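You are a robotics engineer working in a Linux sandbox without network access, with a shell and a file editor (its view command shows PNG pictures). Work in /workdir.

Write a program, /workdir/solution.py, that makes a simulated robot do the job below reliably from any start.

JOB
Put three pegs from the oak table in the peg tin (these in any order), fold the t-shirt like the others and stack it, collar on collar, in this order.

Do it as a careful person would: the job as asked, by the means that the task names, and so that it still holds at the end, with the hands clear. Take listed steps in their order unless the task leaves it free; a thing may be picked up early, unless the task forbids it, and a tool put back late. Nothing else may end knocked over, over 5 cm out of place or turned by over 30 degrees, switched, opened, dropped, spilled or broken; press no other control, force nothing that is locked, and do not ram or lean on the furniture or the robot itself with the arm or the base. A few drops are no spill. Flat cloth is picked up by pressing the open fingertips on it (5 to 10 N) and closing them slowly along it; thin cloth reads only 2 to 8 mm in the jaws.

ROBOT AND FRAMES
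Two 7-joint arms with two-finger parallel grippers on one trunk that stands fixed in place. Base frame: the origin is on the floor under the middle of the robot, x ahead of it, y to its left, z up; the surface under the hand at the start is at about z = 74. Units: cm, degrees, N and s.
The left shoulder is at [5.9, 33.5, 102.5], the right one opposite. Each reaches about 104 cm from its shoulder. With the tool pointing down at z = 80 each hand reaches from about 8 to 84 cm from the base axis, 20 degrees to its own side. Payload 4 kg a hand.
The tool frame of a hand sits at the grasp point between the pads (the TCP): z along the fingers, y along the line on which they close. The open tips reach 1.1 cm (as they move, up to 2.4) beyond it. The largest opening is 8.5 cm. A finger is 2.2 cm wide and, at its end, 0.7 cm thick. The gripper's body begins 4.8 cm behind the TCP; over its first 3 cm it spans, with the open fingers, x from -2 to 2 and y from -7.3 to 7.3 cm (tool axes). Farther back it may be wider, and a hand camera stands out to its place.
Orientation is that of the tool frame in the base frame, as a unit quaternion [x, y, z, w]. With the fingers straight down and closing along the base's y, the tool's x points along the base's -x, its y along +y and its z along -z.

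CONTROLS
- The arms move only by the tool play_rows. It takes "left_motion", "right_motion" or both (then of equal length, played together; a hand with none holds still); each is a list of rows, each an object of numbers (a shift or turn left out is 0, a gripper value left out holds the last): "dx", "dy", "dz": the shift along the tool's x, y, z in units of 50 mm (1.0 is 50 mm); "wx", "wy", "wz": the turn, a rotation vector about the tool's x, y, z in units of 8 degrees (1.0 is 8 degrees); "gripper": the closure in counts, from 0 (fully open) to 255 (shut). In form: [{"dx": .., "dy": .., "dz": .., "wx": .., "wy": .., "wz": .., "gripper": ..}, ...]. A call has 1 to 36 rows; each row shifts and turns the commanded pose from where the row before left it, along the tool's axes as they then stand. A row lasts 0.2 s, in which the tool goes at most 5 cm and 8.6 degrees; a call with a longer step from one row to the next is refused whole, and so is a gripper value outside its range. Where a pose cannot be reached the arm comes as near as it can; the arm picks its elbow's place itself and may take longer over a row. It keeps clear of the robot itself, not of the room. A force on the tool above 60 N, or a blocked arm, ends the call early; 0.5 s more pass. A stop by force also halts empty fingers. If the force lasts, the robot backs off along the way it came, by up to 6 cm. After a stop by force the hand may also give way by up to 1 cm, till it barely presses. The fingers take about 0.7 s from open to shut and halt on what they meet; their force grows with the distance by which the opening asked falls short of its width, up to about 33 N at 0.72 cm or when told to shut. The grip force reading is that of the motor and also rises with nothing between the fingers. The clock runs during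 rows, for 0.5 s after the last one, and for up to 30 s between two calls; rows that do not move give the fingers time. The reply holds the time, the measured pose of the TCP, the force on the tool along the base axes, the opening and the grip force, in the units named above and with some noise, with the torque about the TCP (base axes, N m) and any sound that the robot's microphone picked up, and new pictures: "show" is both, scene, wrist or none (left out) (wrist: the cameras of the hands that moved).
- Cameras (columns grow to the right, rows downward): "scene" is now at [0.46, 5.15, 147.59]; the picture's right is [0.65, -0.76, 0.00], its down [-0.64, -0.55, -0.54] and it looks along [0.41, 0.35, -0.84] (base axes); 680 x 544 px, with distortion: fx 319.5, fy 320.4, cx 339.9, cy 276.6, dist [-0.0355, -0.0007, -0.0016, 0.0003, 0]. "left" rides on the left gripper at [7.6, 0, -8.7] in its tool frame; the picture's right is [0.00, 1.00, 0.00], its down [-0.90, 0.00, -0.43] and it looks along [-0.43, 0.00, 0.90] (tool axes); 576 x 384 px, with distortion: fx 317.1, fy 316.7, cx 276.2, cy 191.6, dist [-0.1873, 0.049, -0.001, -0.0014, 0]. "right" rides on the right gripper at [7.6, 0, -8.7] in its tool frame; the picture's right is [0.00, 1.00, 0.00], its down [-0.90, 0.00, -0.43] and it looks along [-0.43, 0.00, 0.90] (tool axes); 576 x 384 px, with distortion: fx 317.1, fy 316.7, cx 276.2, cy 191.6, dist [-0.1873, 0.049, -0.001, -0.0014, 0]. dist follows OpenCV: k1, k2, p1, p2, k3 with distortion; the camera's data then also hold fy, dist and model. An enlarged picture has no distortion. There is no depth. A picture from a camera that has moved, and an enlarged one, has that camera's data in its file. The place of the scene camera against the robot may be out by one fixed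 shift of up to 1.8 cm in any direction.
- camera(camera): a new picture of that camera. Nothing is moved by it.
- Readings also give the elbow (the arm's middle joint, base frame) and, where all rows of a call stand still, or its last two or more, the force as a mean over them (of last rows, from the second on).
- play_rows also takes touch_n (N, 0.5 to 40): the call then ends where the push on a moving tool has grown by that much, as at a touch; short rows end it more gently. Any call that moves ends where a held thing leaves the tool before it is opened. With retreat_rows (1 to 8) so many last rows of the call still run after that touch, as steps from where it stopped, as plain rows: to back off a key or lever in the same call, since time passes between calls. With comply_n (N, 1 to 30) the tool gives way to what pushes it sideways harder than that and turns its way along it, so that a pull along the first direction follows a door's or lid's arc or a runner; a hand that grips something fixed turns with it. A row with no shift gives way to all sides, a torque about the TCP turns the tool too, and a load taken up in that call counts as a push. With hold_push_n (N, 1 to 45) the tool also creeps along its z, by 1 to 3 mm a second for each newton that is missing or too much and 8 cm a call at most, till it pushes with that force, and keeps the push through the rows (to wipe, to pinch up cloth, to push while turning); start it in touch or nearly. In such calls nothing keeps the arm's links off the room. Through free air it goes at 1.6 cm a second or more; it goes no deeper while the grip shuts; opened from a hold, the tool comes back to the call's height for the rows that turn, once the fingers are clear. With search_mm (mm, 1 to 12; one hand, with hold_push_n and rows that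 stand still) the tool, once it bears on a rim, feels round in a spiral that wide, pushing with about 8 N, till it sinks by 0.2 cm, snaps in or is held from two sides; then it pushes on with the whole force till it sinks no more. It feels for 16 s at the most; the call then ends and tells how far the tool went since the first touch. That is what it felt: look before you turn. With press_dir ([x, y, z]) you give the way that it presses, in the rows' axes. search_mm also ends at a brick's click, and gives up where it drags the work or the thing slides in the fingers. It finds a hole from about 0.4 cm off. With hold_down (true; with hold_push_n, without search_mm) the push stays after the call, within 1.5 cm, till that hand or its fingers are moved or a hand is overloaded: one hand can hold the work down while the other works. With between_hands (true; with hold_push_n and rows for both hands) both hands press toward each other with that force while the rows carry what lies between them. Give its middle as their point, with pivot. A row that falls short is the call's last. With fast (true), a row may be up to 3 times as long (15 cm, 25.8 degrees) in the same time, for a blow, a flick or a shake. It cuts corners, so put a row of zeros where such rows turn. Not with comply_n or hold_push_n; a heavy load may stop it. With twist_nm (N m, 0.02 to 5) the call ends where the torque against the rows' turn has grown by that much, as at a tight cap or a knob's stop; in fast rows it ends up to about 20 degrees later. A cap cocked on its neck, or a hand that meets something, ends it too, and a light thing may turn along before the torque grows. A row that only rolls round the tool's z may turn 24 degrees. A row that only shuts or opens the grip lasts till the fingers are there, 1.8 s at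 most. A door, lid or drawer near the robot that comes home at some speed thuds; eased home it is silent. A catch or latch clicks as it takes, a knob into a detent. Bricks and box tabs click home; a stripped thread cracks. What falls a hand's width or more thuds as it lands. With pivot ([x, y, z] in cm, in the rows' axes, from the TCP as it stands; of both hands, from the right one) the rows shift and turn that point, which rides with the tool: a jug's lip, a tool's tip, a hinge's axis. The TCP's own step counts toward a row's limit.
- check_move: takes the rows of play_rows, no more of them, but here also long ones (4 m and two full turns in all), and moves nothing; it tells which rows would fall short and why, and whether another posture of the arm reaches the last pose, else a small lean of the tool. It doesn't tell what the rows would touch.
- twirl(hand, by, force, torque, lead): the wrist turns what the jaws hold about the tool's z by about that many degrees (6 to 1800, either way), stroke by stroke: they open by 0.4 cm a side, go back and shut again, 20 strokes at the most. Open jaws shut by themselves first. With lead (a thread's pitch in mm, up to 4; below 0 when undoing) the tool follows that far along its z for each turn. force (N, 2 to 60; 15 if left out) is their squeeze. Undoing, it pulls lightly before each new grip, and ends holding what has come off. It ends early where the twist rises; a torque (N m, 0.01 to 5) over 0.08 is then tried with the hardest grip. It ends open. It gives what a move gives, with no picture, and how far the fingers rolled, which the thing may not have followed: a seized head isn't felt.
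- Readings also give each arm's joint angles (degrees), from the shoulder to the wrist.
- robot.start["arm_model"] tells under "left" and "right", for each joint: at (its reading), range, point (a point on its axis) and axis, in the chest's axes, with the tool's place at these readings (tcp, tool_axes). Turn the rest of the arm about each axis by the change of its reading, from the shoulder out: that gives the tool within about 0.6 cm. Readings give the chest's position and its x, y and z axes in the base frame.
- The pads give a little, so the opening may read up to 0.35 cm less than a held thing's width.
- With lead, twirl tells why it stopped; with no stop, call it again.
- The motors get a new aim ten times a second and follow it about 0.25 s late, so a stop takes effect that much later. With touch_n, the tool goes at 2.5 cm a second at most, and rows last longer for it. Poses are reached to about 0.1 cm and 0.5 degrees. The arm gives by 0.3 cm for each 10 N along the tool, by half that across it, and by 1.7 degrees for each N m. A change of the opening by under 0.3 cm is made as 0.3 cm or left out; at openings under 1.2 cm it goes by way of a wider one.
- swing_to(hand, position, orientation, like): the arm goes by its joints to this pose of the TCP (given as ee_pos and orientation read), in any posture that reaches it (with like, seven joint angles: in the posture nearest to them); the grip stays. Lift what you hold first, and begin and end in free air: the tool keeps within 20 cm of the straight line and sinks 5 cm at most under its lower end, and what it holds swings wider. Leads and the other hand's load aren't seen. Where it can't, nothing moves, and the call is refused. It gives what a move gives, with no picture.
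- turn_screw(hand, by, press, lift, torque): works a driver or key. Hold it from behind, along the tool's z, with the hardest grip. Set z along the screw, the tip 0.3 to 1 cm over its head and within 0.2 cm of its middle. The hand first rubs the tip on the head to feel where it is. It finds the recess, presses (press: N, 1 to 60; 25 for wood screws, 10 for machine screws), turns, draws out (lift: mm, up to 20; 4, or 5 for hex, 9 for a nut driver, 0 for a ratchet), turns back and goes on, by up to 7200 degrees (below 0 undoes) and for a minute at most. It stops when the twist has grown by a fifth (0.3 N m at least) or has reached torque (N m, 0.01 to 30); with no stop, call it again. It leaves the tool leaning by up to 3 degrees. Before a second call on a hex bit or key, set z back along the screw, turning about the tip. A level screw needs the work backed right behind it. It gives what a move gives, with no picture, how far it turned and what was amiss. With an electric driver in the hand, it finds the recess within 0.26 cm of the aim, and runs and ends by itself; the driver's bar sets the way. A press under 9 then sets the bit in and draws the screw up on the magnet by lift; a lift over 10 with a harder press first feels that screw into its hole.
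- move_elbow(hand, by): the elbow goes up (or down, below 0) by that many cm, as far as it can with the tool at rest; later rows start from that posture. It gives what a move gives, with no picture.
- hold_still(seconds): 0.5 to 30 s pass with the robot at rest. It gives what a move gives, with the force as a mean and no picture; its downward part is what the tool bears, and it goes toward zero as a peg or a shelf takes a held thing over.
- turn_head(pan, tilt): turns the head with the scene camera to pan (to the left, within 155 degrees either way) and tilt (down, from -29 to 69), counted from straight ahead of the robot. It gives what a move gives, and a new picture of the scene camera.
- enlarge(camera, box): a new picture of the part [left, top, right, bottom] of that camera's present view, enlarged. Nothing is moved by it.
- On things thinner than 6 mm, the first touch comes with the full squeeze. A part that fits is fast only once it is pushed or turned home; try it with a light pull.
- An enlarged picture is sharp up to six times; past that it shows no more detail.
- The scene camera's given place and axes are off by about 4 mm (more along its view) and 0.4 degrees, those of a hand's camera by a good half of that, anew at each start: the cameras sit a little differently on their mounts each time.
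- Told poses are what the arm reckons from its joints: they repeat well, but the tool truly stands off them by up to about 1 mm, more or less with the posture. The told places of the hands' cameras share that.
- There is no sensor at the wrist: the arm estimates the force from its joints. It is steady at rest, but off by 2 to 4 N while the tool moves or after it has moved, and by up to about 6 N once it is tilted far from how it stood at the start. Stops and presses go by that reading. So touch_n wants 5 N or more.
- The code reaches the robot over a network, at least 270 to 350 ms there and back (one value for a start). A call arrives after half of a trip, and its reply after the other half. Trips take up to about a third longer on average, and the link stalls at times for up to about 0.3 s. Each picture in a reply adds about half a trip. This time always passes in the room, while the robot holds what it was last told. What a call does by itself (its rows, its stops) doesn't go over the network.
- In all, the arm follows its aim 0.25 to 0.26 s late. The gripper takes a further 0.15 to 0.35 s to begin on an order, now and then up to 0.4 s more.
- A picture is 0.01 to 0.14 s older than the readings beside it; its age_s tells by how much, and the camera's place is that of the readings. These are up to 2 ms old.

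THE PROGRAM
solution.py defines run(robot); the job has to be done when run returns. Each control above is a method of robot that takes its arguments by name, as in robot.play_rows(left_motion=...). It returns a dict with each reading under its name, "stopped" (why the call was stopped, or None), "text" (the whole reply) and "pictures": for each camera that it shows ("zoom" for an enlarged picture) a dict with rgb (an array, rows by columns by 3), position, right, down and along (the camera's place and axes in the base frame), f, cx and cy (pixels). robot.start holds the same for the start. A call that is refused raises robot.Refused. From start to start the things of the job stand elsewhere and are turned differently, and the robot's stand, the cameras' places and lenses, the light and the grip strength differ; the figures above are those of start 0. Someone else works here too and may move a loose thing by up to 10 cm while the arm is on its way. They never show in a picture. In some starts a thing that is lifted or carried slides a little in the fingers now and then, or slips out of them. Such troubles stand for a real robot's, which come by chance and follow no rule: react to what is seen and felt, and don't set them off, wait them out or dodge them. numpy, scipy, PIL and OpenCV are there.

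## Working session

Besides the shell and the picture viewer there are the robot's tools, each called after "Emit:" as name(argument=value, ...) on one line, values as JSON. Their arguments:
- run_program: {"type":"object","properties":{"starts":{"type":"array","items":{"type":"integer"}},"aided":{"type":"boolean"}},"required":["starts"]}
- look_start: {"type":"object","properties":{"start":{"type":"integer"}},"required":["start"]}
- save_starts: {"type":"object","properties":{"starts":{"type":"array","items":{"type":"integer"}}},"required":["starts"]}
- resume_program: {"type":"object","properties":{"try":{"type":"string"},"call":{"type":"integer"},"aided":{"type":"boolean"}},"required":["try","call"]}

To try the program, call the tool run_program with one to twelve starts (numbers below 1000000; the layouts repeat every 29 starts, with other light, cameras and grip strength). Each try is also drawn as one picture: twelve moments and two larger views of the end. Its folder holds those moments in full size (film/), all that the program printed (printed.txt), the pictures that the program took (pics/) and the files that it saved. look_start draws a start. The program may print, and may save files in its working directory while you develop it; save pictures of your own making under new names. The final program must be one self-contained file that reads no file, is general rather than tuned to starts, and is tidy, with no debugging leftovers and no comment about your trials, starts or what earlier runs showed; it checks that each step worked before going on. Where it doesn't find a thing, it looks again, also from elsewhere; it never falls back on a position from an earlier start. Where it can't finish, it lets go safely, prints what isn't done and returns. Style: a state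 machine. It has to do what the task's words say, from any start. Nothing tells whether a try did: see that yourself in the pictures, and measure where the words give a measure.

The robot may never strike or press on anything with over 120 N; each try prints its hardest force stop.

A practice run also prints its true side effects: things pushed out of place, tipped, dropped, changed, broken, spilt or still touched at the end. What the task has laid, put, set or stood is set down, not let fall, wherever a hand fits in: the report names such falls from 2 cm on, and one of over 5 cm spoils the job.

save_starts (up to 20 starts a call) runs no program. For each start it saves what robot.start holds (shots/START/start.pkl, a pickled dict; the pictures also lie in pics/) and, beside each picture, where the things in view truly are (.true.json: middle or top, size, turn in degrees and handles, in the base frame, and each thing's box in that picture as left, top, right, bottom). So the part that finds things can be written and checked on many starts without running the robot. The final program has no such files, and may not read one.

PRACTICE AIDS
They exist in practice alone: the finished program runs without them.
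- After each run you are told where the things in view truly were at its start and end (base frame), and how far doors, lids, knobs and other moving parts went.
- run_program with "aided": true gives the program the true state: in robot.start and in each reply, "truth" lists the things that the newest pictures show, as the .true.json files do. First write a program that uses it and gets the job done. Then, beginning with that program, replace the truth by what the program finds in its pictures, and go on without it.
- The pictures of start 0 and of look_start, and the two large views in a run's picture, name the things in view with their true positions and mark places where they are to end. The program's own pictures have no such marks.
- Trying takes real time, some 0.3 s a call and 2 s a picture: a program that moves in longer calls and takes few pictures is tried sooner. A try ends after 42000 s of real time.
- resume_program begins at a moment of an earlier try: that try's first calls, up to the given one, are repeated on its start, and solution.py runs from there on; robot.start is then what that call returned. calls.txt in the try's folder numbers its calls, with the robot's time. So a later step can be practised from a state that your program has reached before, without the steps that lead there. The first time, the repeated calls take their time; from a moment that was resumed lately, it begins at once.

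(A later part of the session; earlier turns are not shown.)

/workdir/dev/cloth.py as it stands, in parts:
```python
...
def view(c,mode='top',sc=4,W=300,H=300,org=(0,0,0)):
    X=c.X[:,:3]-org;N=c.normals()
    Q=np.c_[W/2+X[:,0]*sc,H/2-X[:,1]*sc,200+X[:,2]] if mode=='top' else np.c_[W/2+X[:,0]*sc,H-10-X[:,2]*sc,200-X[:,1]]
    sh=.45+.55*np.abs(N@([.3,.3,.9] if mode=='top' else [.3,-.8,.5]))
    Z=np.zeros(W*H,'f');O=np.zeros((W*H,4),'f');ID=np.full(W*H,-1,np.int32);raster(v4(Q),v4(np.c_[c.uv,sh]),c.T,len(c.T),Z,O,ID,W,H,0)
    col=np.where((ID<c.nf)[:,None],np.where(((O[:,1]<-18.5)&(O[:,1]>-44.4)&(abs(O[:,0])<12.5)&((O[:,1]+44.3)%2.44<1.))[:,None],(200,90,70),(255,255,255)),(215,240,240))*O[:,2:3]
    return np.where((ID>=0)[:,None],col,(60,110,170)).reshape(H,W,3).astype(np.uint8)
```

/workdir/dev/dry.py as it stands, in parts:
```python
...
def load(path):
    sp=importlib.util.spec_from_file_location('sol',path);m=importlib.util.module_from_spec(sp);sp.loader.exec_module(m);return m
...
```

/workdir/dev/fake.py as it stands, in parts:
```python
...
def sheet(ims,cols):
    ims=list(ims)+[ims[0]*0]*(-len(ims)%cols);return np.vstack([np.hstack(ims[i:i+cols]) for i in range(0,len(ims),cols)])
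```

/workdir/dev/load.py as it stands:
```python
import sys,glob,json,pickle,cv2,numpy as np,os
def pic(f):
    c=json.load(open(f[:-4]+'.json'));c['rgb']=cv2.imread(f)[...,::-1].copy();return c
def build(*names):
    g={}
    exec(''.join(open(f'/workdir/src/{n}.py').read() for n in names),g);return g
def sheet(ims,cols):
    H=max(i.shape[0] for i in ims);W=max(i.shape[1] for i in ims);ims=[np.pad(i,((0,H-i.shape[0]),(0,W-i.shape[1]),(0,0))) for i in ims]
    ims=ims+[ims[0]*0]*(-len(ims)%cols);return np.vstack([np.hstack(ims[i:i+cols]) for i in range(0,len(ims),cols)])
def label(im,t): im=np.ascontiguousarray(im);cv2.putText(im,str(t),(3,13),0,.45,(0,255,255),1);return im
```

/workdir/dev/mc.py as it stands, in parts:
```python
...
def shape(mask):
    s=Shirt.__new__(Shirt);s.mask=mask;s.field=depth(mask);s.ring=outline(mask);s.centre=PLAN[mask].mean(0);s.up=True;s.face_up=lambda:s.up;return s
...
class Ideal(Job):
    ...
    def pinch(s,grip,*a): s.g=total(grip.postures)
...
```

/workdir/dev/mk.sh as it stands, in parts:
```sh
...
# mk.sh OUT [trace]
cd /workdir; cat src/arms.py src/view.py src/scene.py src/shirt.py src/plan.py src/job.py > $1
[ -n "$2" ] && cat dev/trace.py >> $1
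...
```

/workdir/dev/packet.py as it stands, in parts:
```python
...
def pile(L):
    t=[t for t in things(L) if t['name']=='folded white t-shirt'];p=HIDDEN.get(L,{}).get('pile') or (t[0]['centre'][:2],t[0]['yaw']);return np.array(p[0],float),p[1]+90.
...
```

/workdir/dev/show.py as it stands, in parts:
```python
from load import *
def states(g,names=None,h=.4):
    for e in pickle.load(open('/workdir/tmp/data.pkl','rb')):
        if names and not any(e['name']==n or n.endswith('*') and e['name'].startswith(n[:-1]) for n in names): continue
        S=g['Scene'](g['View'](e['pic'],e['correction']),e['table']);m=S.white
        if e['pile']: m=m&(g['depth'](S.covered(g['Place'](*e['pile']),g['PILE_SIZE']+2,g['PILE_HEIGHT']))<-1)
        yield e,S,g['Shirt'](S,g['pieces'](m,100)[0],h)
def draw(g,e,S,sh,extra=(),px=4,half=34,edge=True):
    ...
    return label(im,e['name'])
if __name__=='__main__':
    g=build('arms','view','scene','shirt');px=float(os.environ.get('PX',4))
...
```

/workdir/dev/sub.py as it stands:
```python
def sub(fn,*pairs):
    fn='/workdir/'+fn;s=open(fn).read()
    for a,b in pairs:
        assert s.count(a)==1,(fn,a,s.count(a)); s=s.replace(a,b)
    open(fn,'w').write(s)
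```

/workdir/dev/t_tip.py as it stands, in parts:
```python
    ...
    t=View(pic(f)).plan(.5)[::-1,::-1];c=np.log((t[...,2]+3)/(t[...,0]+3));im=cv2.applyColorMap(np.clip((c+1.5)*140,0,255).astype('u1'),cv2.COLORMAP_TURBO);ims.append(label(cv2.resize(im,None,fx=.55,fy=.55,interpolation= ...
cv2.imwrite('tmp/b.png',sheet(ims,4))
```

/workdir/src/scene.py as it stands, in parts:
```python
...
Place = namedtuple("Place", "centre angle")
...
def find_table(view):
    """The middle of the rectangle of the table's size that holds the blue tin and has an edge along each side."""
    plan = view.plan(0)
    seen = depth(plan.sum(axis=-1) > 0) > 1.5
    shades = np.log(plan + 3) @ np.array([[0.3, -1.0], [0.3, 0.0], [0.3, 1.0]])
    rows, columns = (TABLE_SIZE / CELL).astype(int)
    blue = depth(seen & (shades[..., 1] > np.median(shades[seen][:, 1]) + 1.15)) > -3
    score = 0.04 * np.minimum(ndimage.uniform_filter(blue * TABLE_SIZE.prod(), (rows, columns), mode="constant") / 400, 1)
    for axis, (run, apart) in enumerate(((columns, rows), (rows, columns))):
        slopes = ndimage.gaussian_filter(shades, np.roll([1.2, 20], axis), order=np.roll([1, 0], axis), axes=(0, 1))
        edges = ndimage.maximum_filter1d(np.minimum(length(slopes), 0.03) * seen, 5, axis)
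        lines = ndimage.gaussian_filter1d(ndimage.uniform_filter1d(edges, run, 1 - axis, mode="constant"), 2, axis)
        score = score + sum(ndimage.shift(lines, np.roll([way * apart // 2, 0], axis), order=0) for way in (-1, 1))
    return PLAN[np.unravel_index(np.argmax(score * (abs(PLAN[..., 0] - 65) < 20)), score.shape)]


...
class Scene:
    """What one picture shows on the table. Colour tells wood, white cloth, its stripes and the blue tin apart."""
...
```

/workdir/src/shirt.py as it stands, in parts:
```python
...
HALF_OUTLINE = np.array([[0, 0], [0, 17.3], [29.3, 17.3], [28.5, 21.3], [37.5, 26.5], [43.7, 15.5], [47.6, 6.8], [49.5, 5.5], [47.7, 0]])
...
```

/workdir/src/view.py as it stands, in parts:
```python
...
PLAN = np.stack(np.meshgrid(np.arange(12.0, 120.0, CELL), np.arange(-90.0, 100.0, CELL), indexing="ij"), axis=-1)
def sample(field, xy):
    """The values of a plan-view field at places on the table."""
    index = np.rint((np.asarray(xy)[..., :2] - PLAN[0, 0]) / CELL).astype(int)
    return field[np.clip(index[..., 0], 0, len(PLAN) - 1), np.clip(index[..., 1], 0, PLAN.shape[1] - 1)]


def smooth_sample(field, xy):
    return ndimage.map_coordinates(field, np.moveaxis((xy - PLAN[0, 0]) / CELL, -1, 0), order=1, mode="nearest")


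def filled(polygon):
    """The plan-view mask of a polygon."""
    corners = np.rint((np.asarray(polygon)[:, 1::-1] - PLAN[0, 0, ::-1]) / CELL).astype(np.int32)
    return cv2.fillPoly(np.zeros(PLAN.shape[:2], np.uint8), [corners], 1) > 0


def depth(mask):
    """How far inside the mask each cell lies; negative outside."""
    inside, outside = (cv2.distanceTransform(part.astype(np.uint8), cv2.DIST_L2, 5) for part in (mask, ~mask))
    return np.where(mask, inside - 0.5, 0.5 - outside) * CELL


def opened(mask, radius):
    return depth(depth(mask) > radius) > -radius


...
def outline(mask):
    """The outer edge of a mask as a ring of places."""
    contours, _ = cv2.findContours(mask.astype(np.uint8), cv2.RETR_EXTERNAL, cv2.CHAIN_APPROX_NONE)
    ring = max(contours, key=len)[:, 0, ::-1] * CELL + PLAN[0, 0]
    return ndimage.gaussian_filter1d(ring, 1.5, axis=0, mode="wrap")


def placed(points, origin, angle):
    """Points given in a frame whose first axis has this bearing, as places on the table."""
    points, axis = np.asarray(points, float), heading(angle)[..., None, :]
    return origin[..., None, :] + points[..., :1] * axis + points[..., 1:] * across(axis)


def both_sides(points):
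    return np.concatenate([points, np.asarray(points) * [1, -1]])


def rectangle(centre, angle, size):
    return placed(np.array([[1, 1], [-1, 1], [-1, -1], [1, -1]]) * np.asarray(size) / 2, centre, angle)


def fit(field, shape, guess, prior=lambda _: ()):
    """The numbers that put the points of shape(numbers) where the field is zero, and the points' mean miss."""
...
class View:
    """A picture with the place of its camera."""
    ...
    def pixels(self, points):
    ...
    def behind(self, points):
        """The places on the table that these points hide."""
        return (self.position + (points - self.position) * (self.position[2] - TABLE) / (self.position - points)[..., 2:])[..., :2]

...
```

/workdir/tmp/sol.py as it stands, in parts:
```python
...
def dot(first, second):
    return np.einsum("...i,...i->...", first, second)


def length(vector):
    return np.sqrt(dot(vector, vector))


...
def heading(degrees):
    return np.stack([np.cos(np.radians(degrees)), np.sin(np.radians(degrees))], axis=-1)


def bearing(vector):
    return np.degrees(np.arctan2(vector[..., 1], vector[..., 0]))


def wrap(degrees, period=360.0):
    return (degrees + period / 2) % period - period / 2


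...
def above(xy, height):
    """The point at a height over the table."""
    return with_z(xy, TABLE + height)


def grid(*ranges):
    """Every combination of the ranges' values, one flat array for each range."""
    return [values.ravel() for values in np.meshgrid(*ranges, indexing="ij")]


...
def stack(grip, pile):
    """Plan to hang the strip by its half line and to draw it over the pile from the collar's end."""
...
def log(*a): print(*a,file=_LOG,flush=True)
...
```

View /workdir/tmp/a.png

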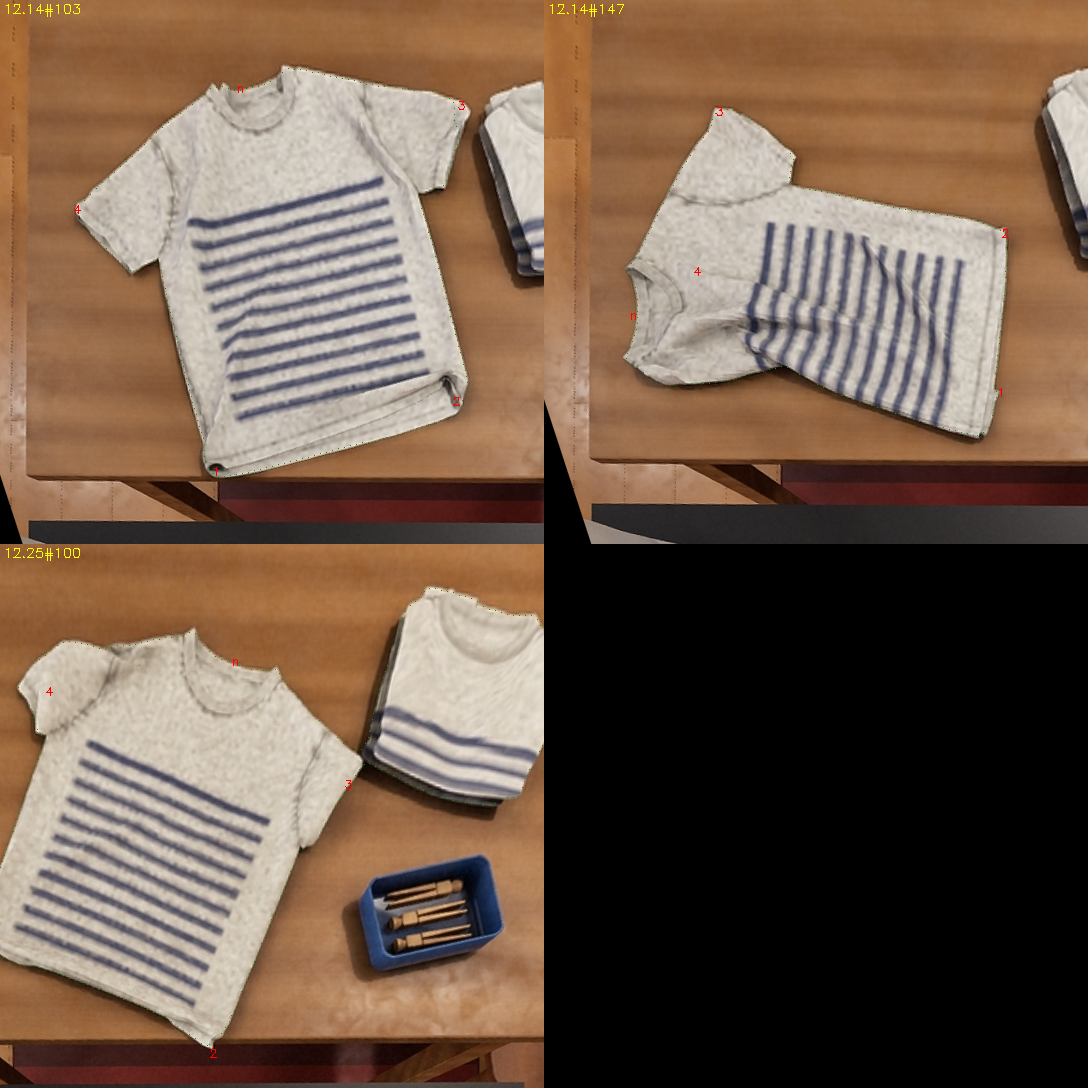

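```bash
cd /workdir; export OMP_NUM_THREADS=1 OPENBLAS_NUM_THREADS=1; mkdir -p old4; cp src/*.py old4/
cat > dev/t_pose.py <<'E'
from show import *
g=build('arms','view','scene','shirt');globals().update({k:v for k,v in g.items() if not k.startswith('__')})
def mirrored(half): half=np.array(half,float);return np.concatenate([half,half[::-1]*[1,-1]])
ORG=np.array([40.,0])
FLAT=depth(filled(mirrored(HALF_OUTLINE)+ORG))
LOOSE=depth(filled(mirrored([[0,17.3],[19,17.3],[24,27],[42,28],[49.5,8]])+ORG))
def normals(field): return bearing(np.stack(np.gradient(ndimage.gaussian_filter(field,4)),axis=-1))
NORM=normals(FLAT)
WEIGHT=np.where(abs(PLAN[...,1])>19.5,.6,1.)
PATCH=depth(filled(mirrored([[5.3,12.6],[32,12.6]])+ORG))
def stripes(S,sh,h=.4):
    blue=sample(S.blue,S.view.behind(above(PLAN,h)));inner=sh.field>1.2
    gx,gy=np.gradient(ndimage.gaussian_filter(blue,1));z=(gx+1j*gy)**2*inner
    z=ndimage.gaussian_filter(z,5)
    return z
def pose(S,sh):
    n=len(sh.ring);s=np.r_[0,np.cumsum(length(np.diff(sh.ring,axis=0)))];edge=sh.ring[np.searchsorted(s,np.arange(0,s[-1],2))];nb=sample(normals(sh.field),edge)
    z=stripes(S,sh);cells=PLAN[::12,::12][(abs(z[::12,::12])>6e-4)&(sh.field[::12,::12]>1.5)];ways=np.degrees(np.angle(sample(z,cells)))/2
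    off=np.stack(grid(np.arange(12.,38),np.arange(-13.,14)),-1)+ORG;best=[]
    for a in np.arange(0.,360,4):
        loc=lambda p:placed(p-sh.centre,np.zeros(2),-a)+off[:,None]
        p=loc(edge);m=np.exp(-(sample(FLAT,p)/1.6)**2-(wrap(sample(NORM,p)+a-nb)/25)**2)*sample(WEIGHT,p);out=np.clip((-sample(LOOSE,p)-1.5)/3,0,1)
        st=(np.clip(1+sample(PATCH,loc(cells))/2,-.0,1)*np.exp(-(wrap(ways-a,180)/20)**2)).sum(-1)*9
        sc=2*(m-out).sum(-1)+st*.06;i=sc.argmax();best.append((sc[i],a,placed([-(off[i]-ORG)],sh.centre,a)[0],2*m[i].sum(),2*out[i].sum(),st[i],len(cells)*9))
    b=max(best,key=lambda r:r[0]);second=max(r[0] for r in best if abs(wrap(r[1]-b[1]))>35)
    return b,second
if __name__=='__main__':
    ims=[];px=float(os.environ.get('PX',2.2))
    for e,S,sh in states(g,sys.argv[1:]):
        (sc,a,o,m,out,st,allst),second=pose(S,sh);T=mirrored(HALF_OUTLINE);T=np.concatenate([np.linspace(p,q,int(length(p-q)/1.5)+1) for p,q in zip(T,np.roll(T,-1,0))])
        im=draw(g,e,S,sh,[(placed(T,o,a),(0,200,0))],px=px,edge=False);cv2.putText(im,f'{sc:.0f}/{second:.0f} m{m:.0f} s{st:.0f}/{allst}',(2,im.shape[0]-4),0,.36,(255,255,255),1);ims.append((sc,im))
    ims.sort(key=lambda x:-x[0]);pickle.dump(ims,open('tmp/ims.pkl','wb'))
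    cv2.imwrite('tmp/a.png',sheet([i for _,i in ims[:70]],10));cv2.imwrite('tmp/b.png',sheet([i for _,i in ims[70:]] or [ims[0][1]],10))
E
time PX=2.35 python3 dev/t_pose.py
```

```text
real	1m21.558s
user	1m18.604s
sys	0m2.014s
```

View /workdir/tmp/a.png

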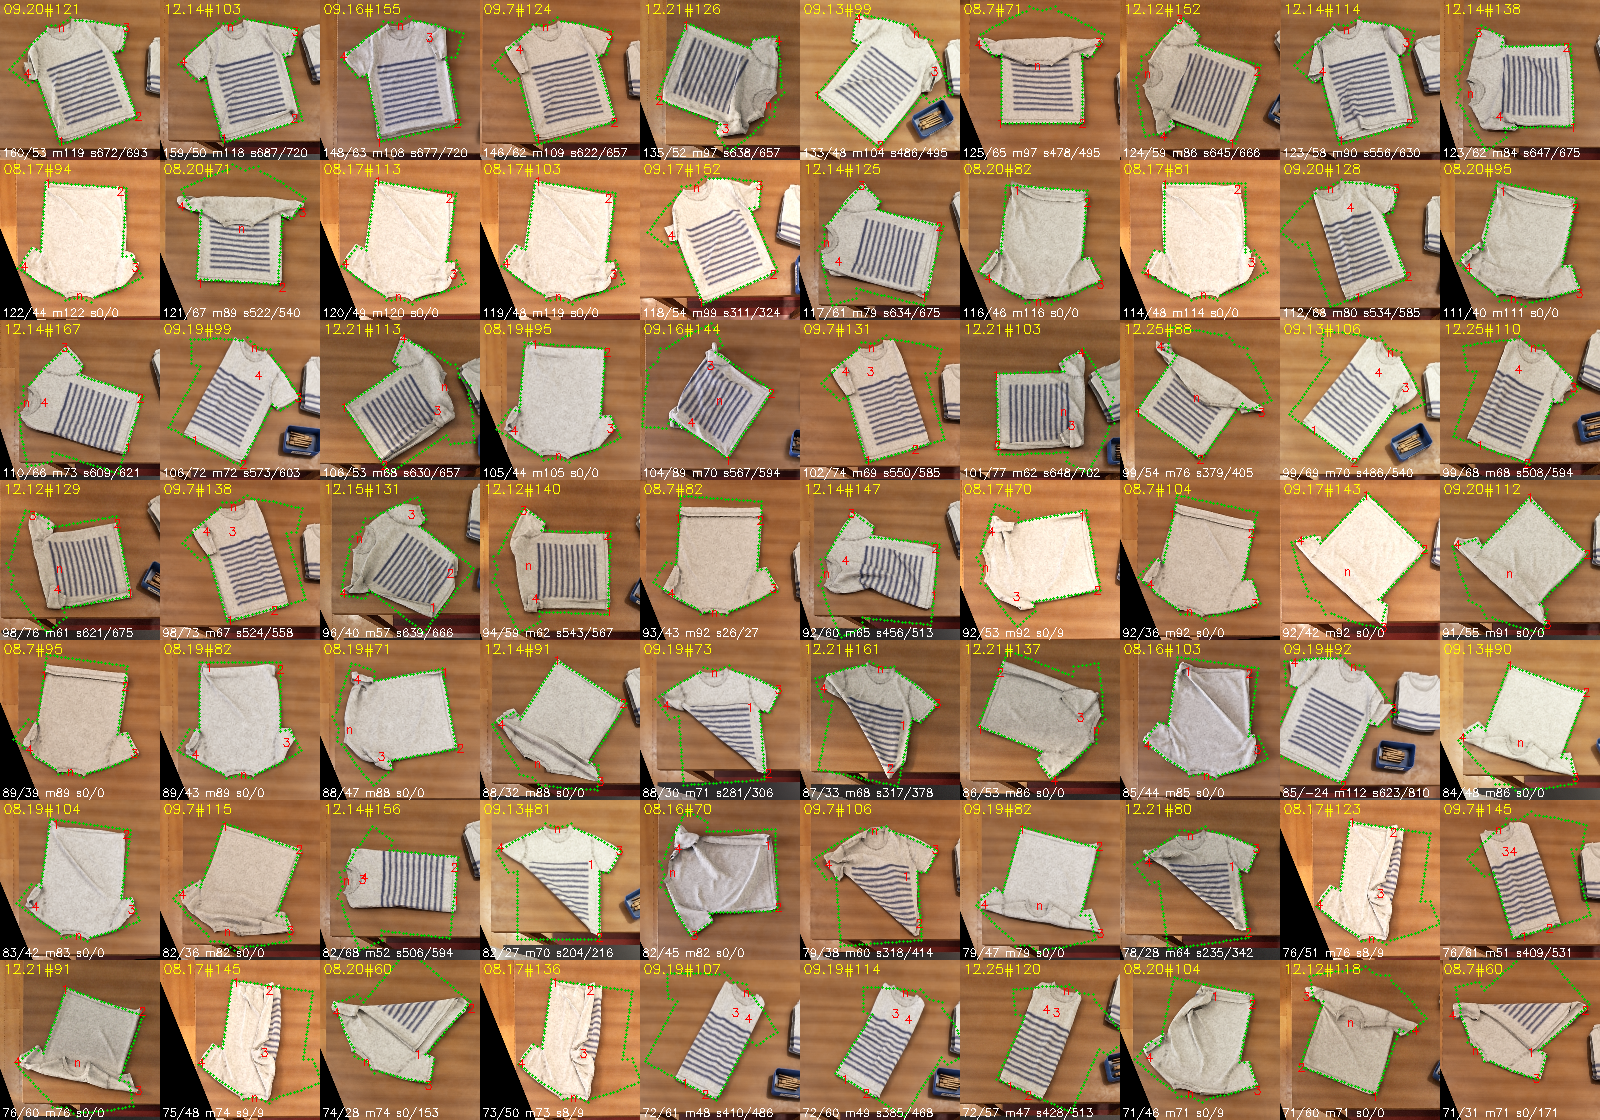

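View /workdir/tmp/b.png

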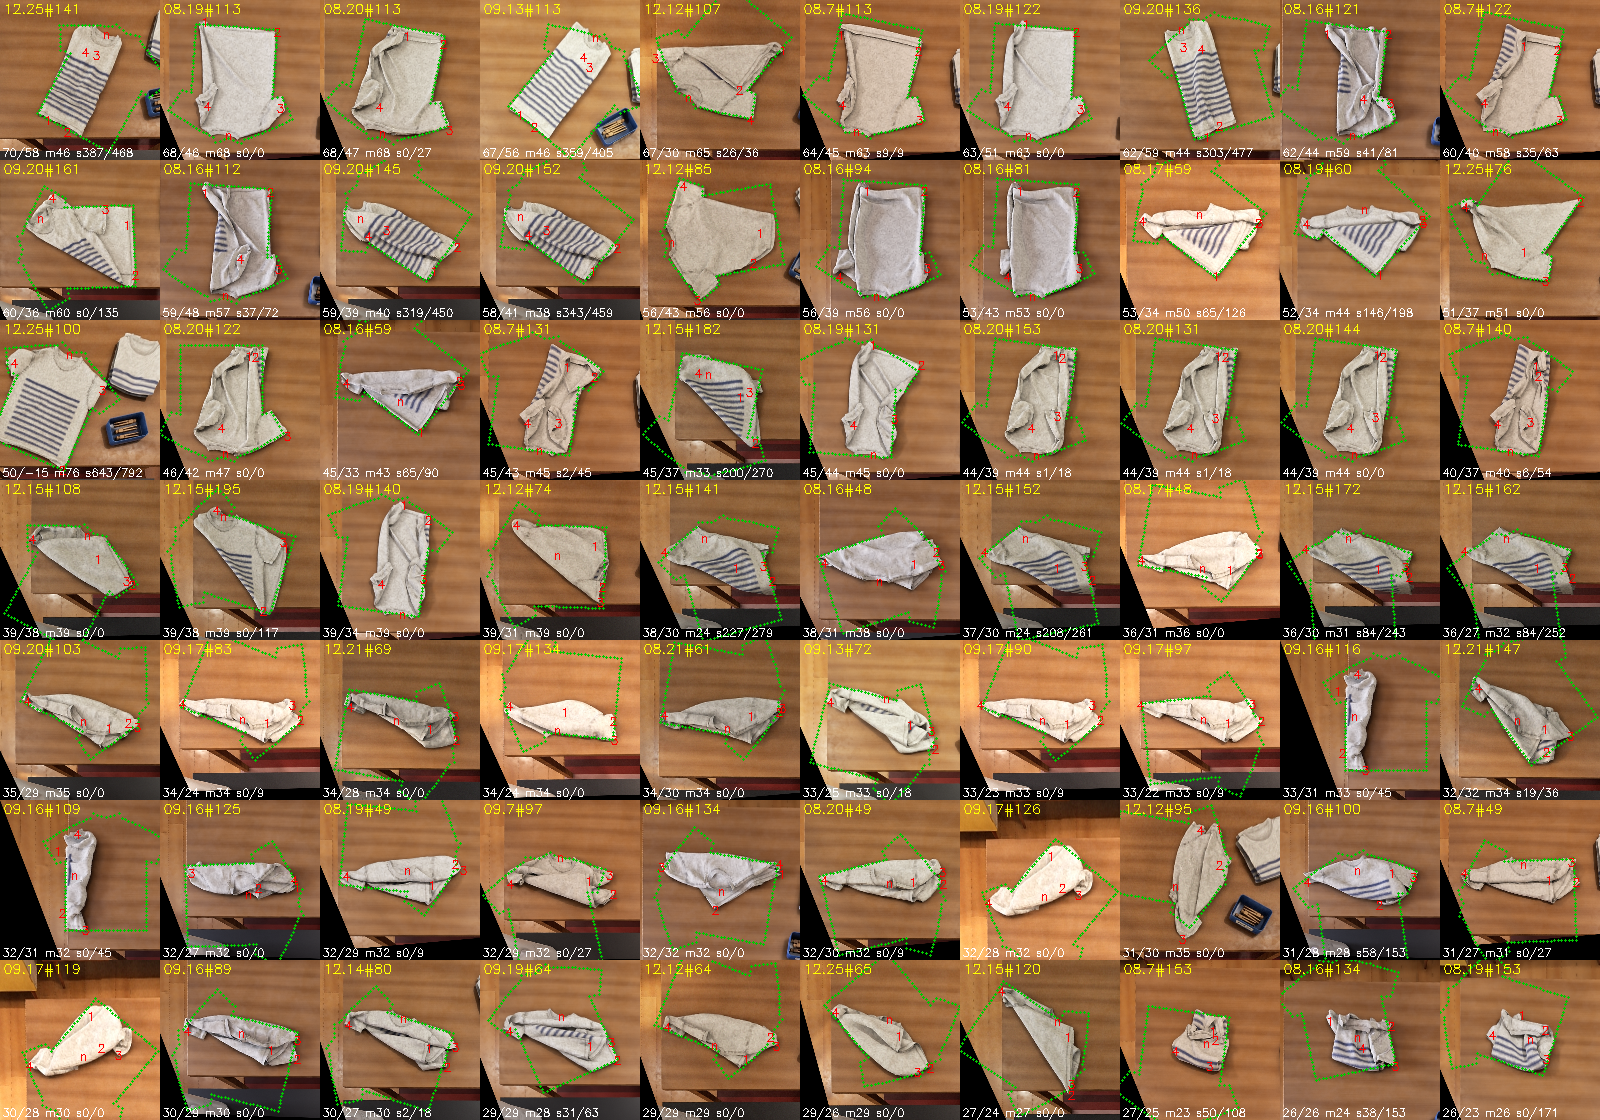

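```bash
cd /workdir; export OMP_NUM_THREADS=1 OPENBLAS_NUM_THREADS=1
cat > dev/t_pile.py <<'E'
from load import *
g=build('arms','view','scene','shirt');globals().update({k:v for k,v in g.items() if not k.startswith('__')})
ims=[]
for d in sorted(glob.glob('runs/009_*')+glob.glob('runs/012_*')+glob.glob('runs/01[3-9]_*')):
    for f in sorted(glob.glob(d+'/st*.pkl')):
        s=pickle.load(open(f,'rb'));z=s['pictures'].get('zoom');job=s.get('job',{})
        if not z or z['f']>900 or s['left_ee_pos'][1]<70 or s['right_ee_pos'][1]>-70 or not np.any(job.get('correction',0)): continue
        T=sorted([t for t in s.get('truth',[]) if t['name']=='folded white t-shirt'],key=lambda t:-t['centre'][2])
        S=Scene(View(z,job['correction']),job['table']);p=S.pile()
        if not p or not T: continue
        a=T[0]['yaw']+90;rel=lambda q:np.round([dot(np.array(q[:2])-T[0]['centre'][:2],heading(a+k)) for k in(0,90)],1)
        print(d,'bearing %.0f dist %.0f a %.0f'%(bearing(p.centre),length(p.centre),wrap(a)),'est',rel(p.centre),'ang %.1f'%wrap(p.angle-a),'lower',[(rel(t['centre']),round(t['yaw']-T[0]['yaw'],1)) for t in T[1:]],T[0]['size'],T[0]['centre'][2],job['correction'].round(1))
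        px=7;X,Y=np.meshgrid(np.arange(18,-18,-1/px),np.arange(18,-18,-1/px),indexing='ij');P=placed(np.stack([X,Y],-1).reshape(-1,2),np.array(T[0]['centre'][:2]),a).reshape(*X.shape,2)
        im=cv2.remap(S.view.rgb[...,::-1].copy(),S.view.pixels(above(P,3.8)).astype('f4'),None,cv2.INTER_LINEAR)
        cv2.rectangle(im,(int((18-10.75)*px),int((18-12.2)*px)),(int((18+10.75)*px),int((18+12.2)*px)),(0,200,0));ims.append(label(im,d[5:]))
        break
cv2.imwrite('tmp/a.png',sheet(ims,6))
E
python3 dev/t_pile.py
```

```text
Traceback (most recent call last):
  File "/workdir/dev/t_pile.py", line 17, in <module>
    cv2.imwrite('tmp/a.png',sheet(ims,6))
                            ~~~~~^^^^^^^
  File "/workdir/dev/load.py", line 8, in sheet
    H=max(i.shape[0] for i in ims);W=max(i.shape[1] for i in ims);ims=[np.pad(i,((0,H-i.shape[0]),(0,W-i.shape[1]),(0,0))) for i in ims]
ValueError: max() iterable argument is empty
```

```bash
cd /workdir; python3 - <<'E'
import pickle,glob,numpy as np
for f in sorted(glob.glob('runs/012_start25/st*.pkl'))[:9]:
    s=pickle.load(open(f,'rb'));z=s['pictures'].get('zoom')
    print(f,z and z['f'],s['job'].get('correction'),[t['name'] for t in s.get('truth',[])])
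print([t for t in s['truth'] if 'folded' in t['name'] or 'tin' in t['name']])
E
```

```text
runs/012_start25/st003.pkl None [0. 0. 0.] ['peg', 'dolly tin', 'peg', 'peg', 'white t-shirt']
runs/012_start25/st004.pkl None [0. 0. 0.] ['peg', 'dolly tin', 'peg', 'peg', 'white t-shirt']
runs/012_start25/st005.pkl 473.6 [0. 0. 0.] ['peg', 'dolly tin', 'peg', 'peg', 'white t-shirt']
runs/012_start25/st007.pkl 1823.8 [0. 0. 0.] ['peg', 'dolly tin', 'peg', 'peg', 'white t-shirt', 'peg tin', 'folded white t-shirt', 'folded white t-shirt']
runs/012_start25/st008.pkl 1836.5 [0. 0. 0.] ['peg', 'dolly tin', 'peg', 'peg', 'white t-shirt', 'peg tin', 'folded white t-shirt', 'folded white t-shirt']
runs/012_start25/st011.pkl 457.0 [ 0.63003066 -1.0667578  -2.06897566] ['peg', 'dolly tin', 'peg', 'peg', 'white t-shirt']
runs/012_start25/st013.pkl None [ 0.63003066 -1.0667578  -2.06897566] ['peg', 'dolly tin', 'peg', 'peg', 'white t-shirt', 'peg tin', 'folded white t-shirt', 'folded white t-shirt']
runs/012_start25/st018.pkl None [ 0.63003066 -1.0667578  -2.06897566] ['peg', 'dolly tin', 'peg', 'white t-shirt', 'peg', 'peg tin', 'folded white t-shirt', 'folded white t-shirt']
runs/012_start25/st025.pkl 457.0 [ 0.63003066 -1.0667578  -2.06897566] ['peg', 'dolly tin', 'peg', 'white t-shirt', 'peg']
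[{'name': 'dolly tin', 'top': [36.6, -33.2, 74.4], 'size': [14.4, 9.4], 'yaw': 102.0}]
```

```bash
cd /workdir; export OMP_NUM_THREADS=1 OPENBLAS_NUM_THREADS=1
python3 - <<'E'
import sys;sys.path.insert(0,'dev')
from sub import sub
sub('dev/t_pile.py',("        T=sorted([t for t in s.get('truth',[]) if t['name']=='folded white t-shirt'],key=lambda t:-t['centre'][2])\n",""),
("    for f in sorted(glob.glob(d+'/st*.pkl')):\n","    T=[]\n    for f in sorted(glob.glob(d+'/st*.pkl')):\n        T=sorted([t for t in pickle.load(open(f,'rb')).get('truth',[]) if t['name']=='folded white t-shirt'],key=lambda t:-t['centre'][2])\n        if T: break\n    for f in sorted(glob.glob(d+'/st*.pkl')):\n"))
E
python3 dev/t_pile.py
```

```text
runs/009_start13 bearing -28 dist 65 a 3 est [0.4 0.4] ang 4.0 lower [(array([1.1, 0.5]), -2.0)] [21.5, 24.4, 2.1] 77.1 [ 1.4  0.5 -1.4]
runs/009_start16 bearing -30 dist 63 a -12 est [-1.4  1.2] ang -3.0 lower [(array([ 1. , -0.1]), -3.0)] [21.5, 24.4, 2.1] 77.1 [ 1.  -0.4 -2.4]
runs/009_start17 bearing -23 dist 65 a -12 est [0.9 0.4] ang 1.8 lower [(array([ 1. , -0.1]), -2.0)] [21.5, 24.4, 2.1] 77.1 [ 0.8  0.5 -1.4]
runs/009_start19 bearing -32 dist 67 a -8 est [0.6 1.4] ang -1.0 lower [(array([ 0.9, -0.3]), -3.0)] [21.5, 24.4, 2.1] 77.1 [ 0.7 -1.1 -1. ]
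runs/009_start20 bearing -27 dist 63 a -5 est [0.4 0.8] ang 2.2 lower [(array([ 0.9, -0. ]), -3.0)] [21.5, 24.4, 2.1] 77.1 [ 0.1 -0.4 -1.9]
runs/009_start7 bearing -22 dist 57 a 2 est [0.6 0.2] ang 1.0 lower [(array([0.9, 0.5]), -2.0)] [21.5, 24.4, 2.1] 77.1 [ 1.1  1.  -1.6]
runs/012_start12 bearing -25 dist 71 a 26 est [0.6 0.3] ang 5.6 lower [(array([1. , 0.4]), -3.0)] [21.5, 24.4, 2.1] 77.1 [ 0.1  0.6 -1.6]
runs/012_start14 bearing -21 dist 64 a 14 est [0.4 0.1] ang 2.6 lower [(array([1.3, 1. ]), -2.0)] [21.5, 24.4, 2.1] 77.1 [ 1.7  0.9 -1.4]
runs/012_start15 bearing -15 dist 71 a -10 est [0.6 0.2] ang 0.4 lower [(array([ 1. , -0.2]), -2.0)] [21.5, 24.4, 2.1] 77.1 [ 1.2  0.1 -1.3]
runs/012_start21 bearing -31 dist 65 a 25 est [0.2 0.5] ang 4.9 lower [(array([1.1, 0.4]), -3.0)] [21.5, 24.4, 2.1] 77.1 [ 1.3 -0.4 -1.5]
runs/012_start25 bearing -30 dist 74 a -18 est [0.6 0.9] ang 3.0 lower [(array([1. , 0.3]), -2.0)] [21.5, 24.4, 2.1] 77.1 [ 0.6 -1.1 -2.1]
runs/012_start8 bearing -27 dist 72 a -2 est [0.3 0.3] ang 3.3 lower [(array([0.9, 0.1]), -2.0)] [21.5, 24.4, 2.1] 77.1 [-0.2  0.3 -1.5]
```

View /workdir/tmp/a.png

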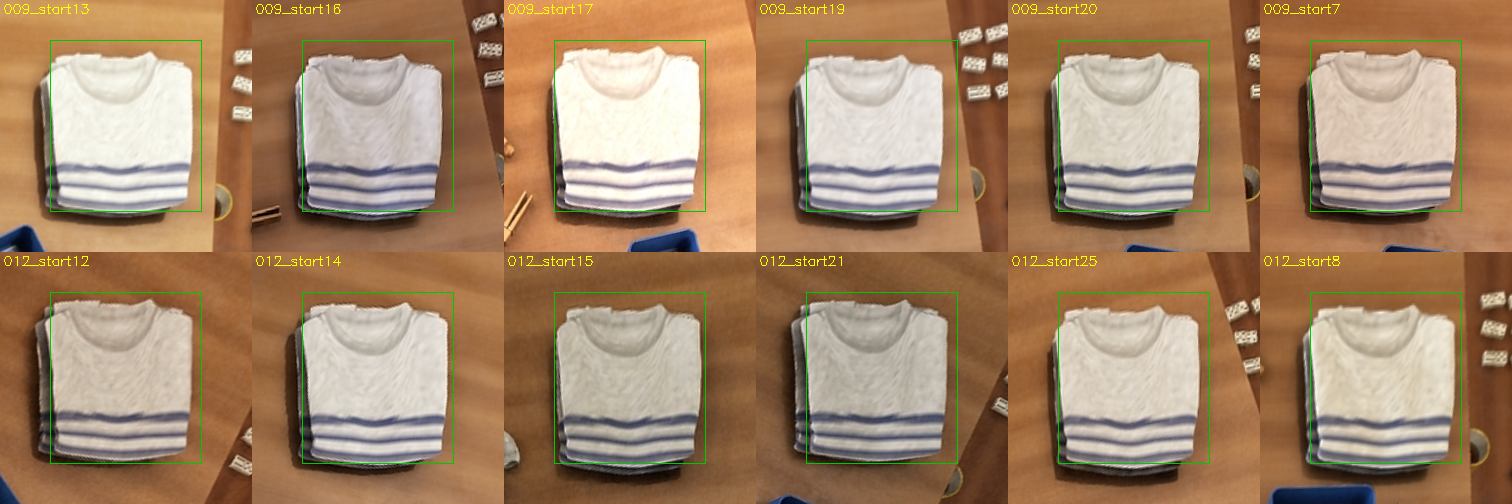

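```bash
cd /workdir; export OMP_NUM_THREADS=1 OPENBLAS_NUM_THREADS=1
cat > src/shirt.py <<'E'


# ---------------------------------------------------------------- the shirt

# The shirt's pattern is the flat shirt, measured from the hem's middle: toward the collar, and to the left.
SHIRT_LENGTH, HALF_WIDTH = 49.5, 17.3
HALF_OUTLINE = np.array([[0, 17.3], [29.3, 17.3], [28.5, 21.3], [37.5, 26.5], [43.7, 15.5], [47.6, 6.8], [49.5, 5.5], [47.7, 0]])
HALF_SLEEVE_SWING = np.array([[0, 17.3], [19, 17.3], [24, 27], [42, 28], [49.5, 8]])
HALF_STRIPES = np.array([[5.3, 12.6], [32, 12.6]])
PATTERN_AT = np.array([40.0, 0.0])  # where the pattern lies in the plan-view fields of it
FLAT, SLEEVE_SWING, STRIPES = (depth(filled(both_sides(half) + PATTERN_AT)) for half in (HALF_OUTLINE, HALF_SLEEVE_SWING, HALF_STRIPES))


def slopes(field, blur):
    return np.stack(np.gradient(ndimage.gaussian_filter(field, blur)), axis=-1)


def shoulder_line(asides):
    """The pattern's upper edge at these distances from its middle line."""
    return np.stack([np.interp(abs(asides), HALF_OUTLINE[:2:-1, 1], HALF_OUTLINE[:2:-1, 0]), asides], axis=-1)


class Shirt:
    """The loose shirt, taken at the height at which its edge lies; `free` are the places that a hand can pinch."""

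    def __init__(self, scene, mask, height, free):
        seen_at = scene.view.behind(above(PLAN, height))
        self.mask, self.free = sample(mask, seen_at), free
        self.shade, self.blue = np.log(sample(scene.light, seen_at) + 0.05), sample(scene.blue, seen_at)
        self.field, self.ring, self.centre = depth(self.mask), outline(self.mask), PLAN[self.mask].mean(axis=0)
        self.place, self.face_up = self.match()

    def stripes(self):
        """Places, 3 cm apart, at which there are stripes, and the bearings across them."""
        slope = slopes(self.blue, 1) @ [1, 1j]
        grain = ndimage.gaussian_filter(slope ** 2 * (self.field > 1.2), 5)[::12, ::12]
        striped = (abs(grain) > 6e-4) & (self.field[::12, ::12] > 1.5)
        return PLAN[::12, ::12][striped], np.degrees(np.angle(grain[striped])) / 2

    def match(self):
        """The pattern's place that best explains the edge and the stripes, or None for a heap; and whether the front is up."""
        run = np.cumsum(length(self.ring - np.roll(self.ring, 1, axis=0)))
        edge = self.ring[np.searchsorted(run, np.arange(0, run[-1], 2))]
        inward, flat_inward = sample(bearing(slopes(self.field, 4)), edge), bearing(slopes(FLAT, 4))
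        marks, ways = self.stripes()
        centres, found = np.stack(grid(np.arange(12.0, 38), np.arange(-13.0, 14)), axis=-1), []
        for angle in np.arange(0.0, 360, 3):
            on_edge, on_marks = (placed(points - self.centre, centres + PATTERN_AT, -angle) for points in (edge, marks))
            agrees = np.exp(-(sample(FLAT, on_edge) / 1.6) ** 2 - (wrap(sample(flat_inward, on_edge) + angle - inward) / 25) ** 2)
            outside = np.clip((-sample(SLEEVE_SWING, on_edge) - 1.5) / 3, 0, 1)
            front = 9 * np.clip(1 + sample(STRIPES, on_marks) / 2, 0, 1) @ np.exp(-(wrap(ways - angle, 180) / 20) ** 2)
            scores = 2 * (agrees * np.where(abs(on_edge[..., 1]) > HALF_WIDTH + 2, 0.6, 1) - outside).sum(axis=-1) + 0.06 * front
            best = scores.argmax()
            found.append((scores[best], Place(placed(-centres[[best]], self.centre, angle)[0], angle), front[best]))
        self.score, place, front = max(found, key=lambda result: result[0])
        return place if self.score > 47 else None, front > 60

    def at(self, points):
        """Where places of the pattern lie on the table."""
        return placed(points, *self.place)

    def inside(self, point, margin):
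        """The nearest place that can be pinched with this much cloth all round it."""
        field = np.where(self.free, self.field, np.minimum(self.field, 0.1))
        places = PLAN[field >= min(margin, field.max())]
        return places[length(places - point).argmin()]

    def extreme(self, direction):
        return self.ring[dot(self.ring, direction).argmax()]

    def peak(self):
        """The best end to take a heap by: one that sticks far out and lies smooth, as a sleeve or a corner does."""
        out = -sample(depth(opened(self.mask, min(4.5, self.field.max() - 0.5))), self.ring)
        ends = np.flatnonzero(out == ndimage.maximum_filter1d(out, 31, mode="wrap"))
        patches = [self.shade[(self.field > 0.8) & (length(PLAN - self.ring[end]) < 3.5)] for end in ends]
        return self.ring[ends[np.argmax(out[ends] / [0.02 + (patch.std() if len(patch) > 8 else 1) for patch in patches])]]

    def crossing(self, point, direction):
        """Where a line through a place on the cloth leaves it, behind and ahead."""
        ends = []
        for way in (-1, 1):
            steps = point + way * np.arange(0, 70, 0.1)[:, None] * direction
            ends.append(steps[np.argmax(smooth_sample(self.field, steps) < 0)])
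        return np.array(ends)

    def collar(self, asides):
        """The pattern's place as the collar and the shoulders between two distances from it tell it; None unless they lie flat."""
        top = shoulder_line(np.arange(*asides, 0.7)) - [SHIRT_LENGTH, 0]
        guesses = self.at([[SHIRT_LENGTH + up, aside] for up, aside in product((-2, 1), (-3, 0, 3))])
        fits = [fit(self.field, lambda x: placed(top, x[:2], x[2]), np.append(guess, self.place.angle),
                    lambda x: [0.06 * (x[2] - self.place.angle)]) for guess in guesses]
        numbers, self.collar_miss = min(fits, key=lambda result: result[1])
        return Place(numbers[:2] - SHIRT_LENGTH * heading(numbers[2]), numbers[2]) if self.collar_miss < 9.6 else None
E
python3 - <<'E'
import sys;sys.path.insert(0,'dev')
from sub import sub
sub('src/view.py',("return np.concatenate([points, np.asarray(points) * [1, -1]])","return np.concatenate([points, np.asarray(points)[::-1] * [1, -1]])"))
sub('src/scene.py',("        slopes = ndimage.gaussian_filter(shades","        changes = ndimage.gaussian_filter(shades"),("np.minimum(length(slopes), 0.03)","np.minimum(length(changes), 0.03)"))
sub('dev/show.py',("g['pieces'](m,100)[0],h)","g['pieces'](m,100)[0],h,m|True)"),
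("        if e['pile']: m=m&","        e['pile']=e['pile'] or PILES[e['name'].split('#')[0]]\n        if e['pile']: m=m&"),
("def states(","PILES={e['name'].split('#')[0]:e['pile'] for e in pickle.load(open('/workdir/tmp/data.pkl','rb'))[::-1] if e['pile']}\ndef states("))
E
cat > dev/t_col.py <<'E'
from show import *
g=build('arms','view','scene','shirt');globals().update({k:v for k,v in g.items() if not k.startswith('__')})
ims=[]
for e,S,sh in states(g,sys.argv[1:]):
    if not sh.place or not sh.face_up: continue
    r=[];ex=[]
    for a,col in(((-8.5,14),(255,0,0)),((-14,8.5),(0,200,0))):
        c=sh.collar(a);top=c.centre+SHIRT_LENGTH*heading(c.angle);d=top-e['keys'][4,:2]
        r.append(f'{sh.collar_miss:.2f} {dot(d,heading(c.angle+90)):.1f}');ex.append((placed(shoulder_line(np.arange(*a,.7)),*c),col))
    if min(float(x.split()[0]) for x in r)>.7: continue
    im=draw(g,dict(e,keys=e['keys'][4:]),S,types.SimpleNamespace(ring=top[None]-4*heading(c.angle)),ex,px=5,half=17,edge=False) if (types:=__import__('types')) else 0
    for i,x in enumerate(r): cv2.putText(im,x,(2,im.shape[0]-4-13*i),0,.42,((255,255,0),(0,255,0))[i],1)
    ims.append(im)
cv2.imwrite('tmp/a.png',sheet(ims,9))
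E
time python3 dev/t_col.py '09*' '12*'
```

```text
real	0m57.141s
user	0m55.642s
sys	0m1.048s
```

View /workdir/tmp/a.png

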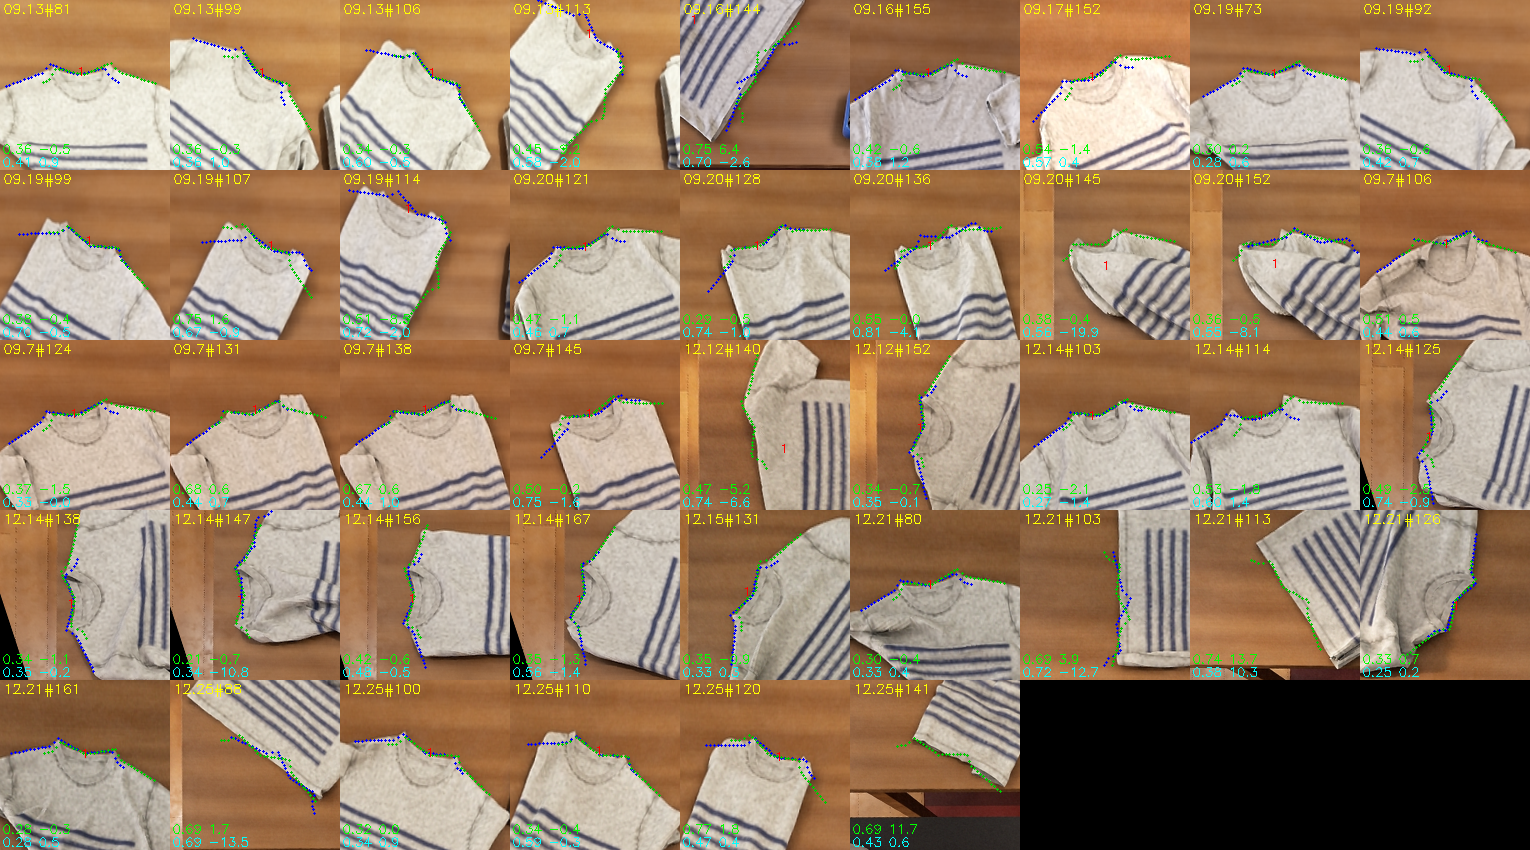

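```bash
cd /workdir; export OMP_NUM_THREADS=1 OPENBLAS_NUM_THREADS=1
cat > dev/t_top.py <<'E'
from show import *
g=build('arms','view','scene','shirt');globals().update({k:v for k,v in g.items() if not k.startswith('__')})
P=[];ims=[]
for e,S,sh in states(g,'09.13#81 09.13#99 09.16#155 09.19#73 09.19#92 09.20#121 09.7#124 12.12#152 12.14#103 12.14#138 12.21#161 12.25#100 12.21#126 08.17#94 08.20#82 08.7#82 08.19#95'.split()):
    c=sh.collar((-14,14.1));vs=np.arange(-16,16.1,1.)
    u=[dot(sh.crossing(placed([[40,v]],*c)[0],heading(c.angle))[1]-c.centre,heading(c.angle)) for v in vs];P.append((np.array(u)+u[::-1])[16:]/2)
    h=sh.crossing(placed([[30,0]],*c)[0],heading(sh.place.angle))[0];print(e['name'],'%.2f'%sh.collar_miss,'len %.1f'%length(h-placed([[49.5,0]],*c)[0]),'dang %.0f'%wrap(c.angle-sh.place.angle),'off %.1f'%dot(placed([[49.5,0]],*c)[0]-sh.place.centre,heading(sh.place.angle+90)))
print(np.median(P,0).round(1));print(shoulder_line(np.arange(17.))[:,0].round(1))
E
python3 dev/t_top.py
```

```text
08.17#94 0.25 len 48.7 dang 1 off 0.4Traceback (most recent call last):
  File "/workdir/dev/t_top.py", line 4, in <module>
    for e,S,sh in states(g,'09.13#81 09.13#99 09.16#155 09.19#73 09.19#92 09.20#121 09.7#124 12.12#152 12.14#103 12.14#138 12.21#161 12.25#100 12.21#126 08.17#94 08.20#82 08.7#82 08.19#95'.split()):
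                  ~~~~~~^^^^^^^^^^^^^^^^^^^^^^^^^^^^^^^^^^^^^^^^^^^^^^^^^^^^^^^^^^^^^^^^^^^^^^^^^^^^^^^^^^^^^^^^^^^^^^^^^^^^^^^^^^^^^^^^^^^^^^^^^^^^^^^^^^^^^^^^^^^^^^^^^^^^^^^^^^^^^^^^^^^^^^^^^^^^^
  File "/workdir/dev/show.py", line 7, in states
    e['pile']=e['pile'] or PILES[e['name'].split('#')[0]]
                           ~~~~~^^^^^^^^^^^^^^^^^^^^^^^^^
KeyError: '08.19'
```

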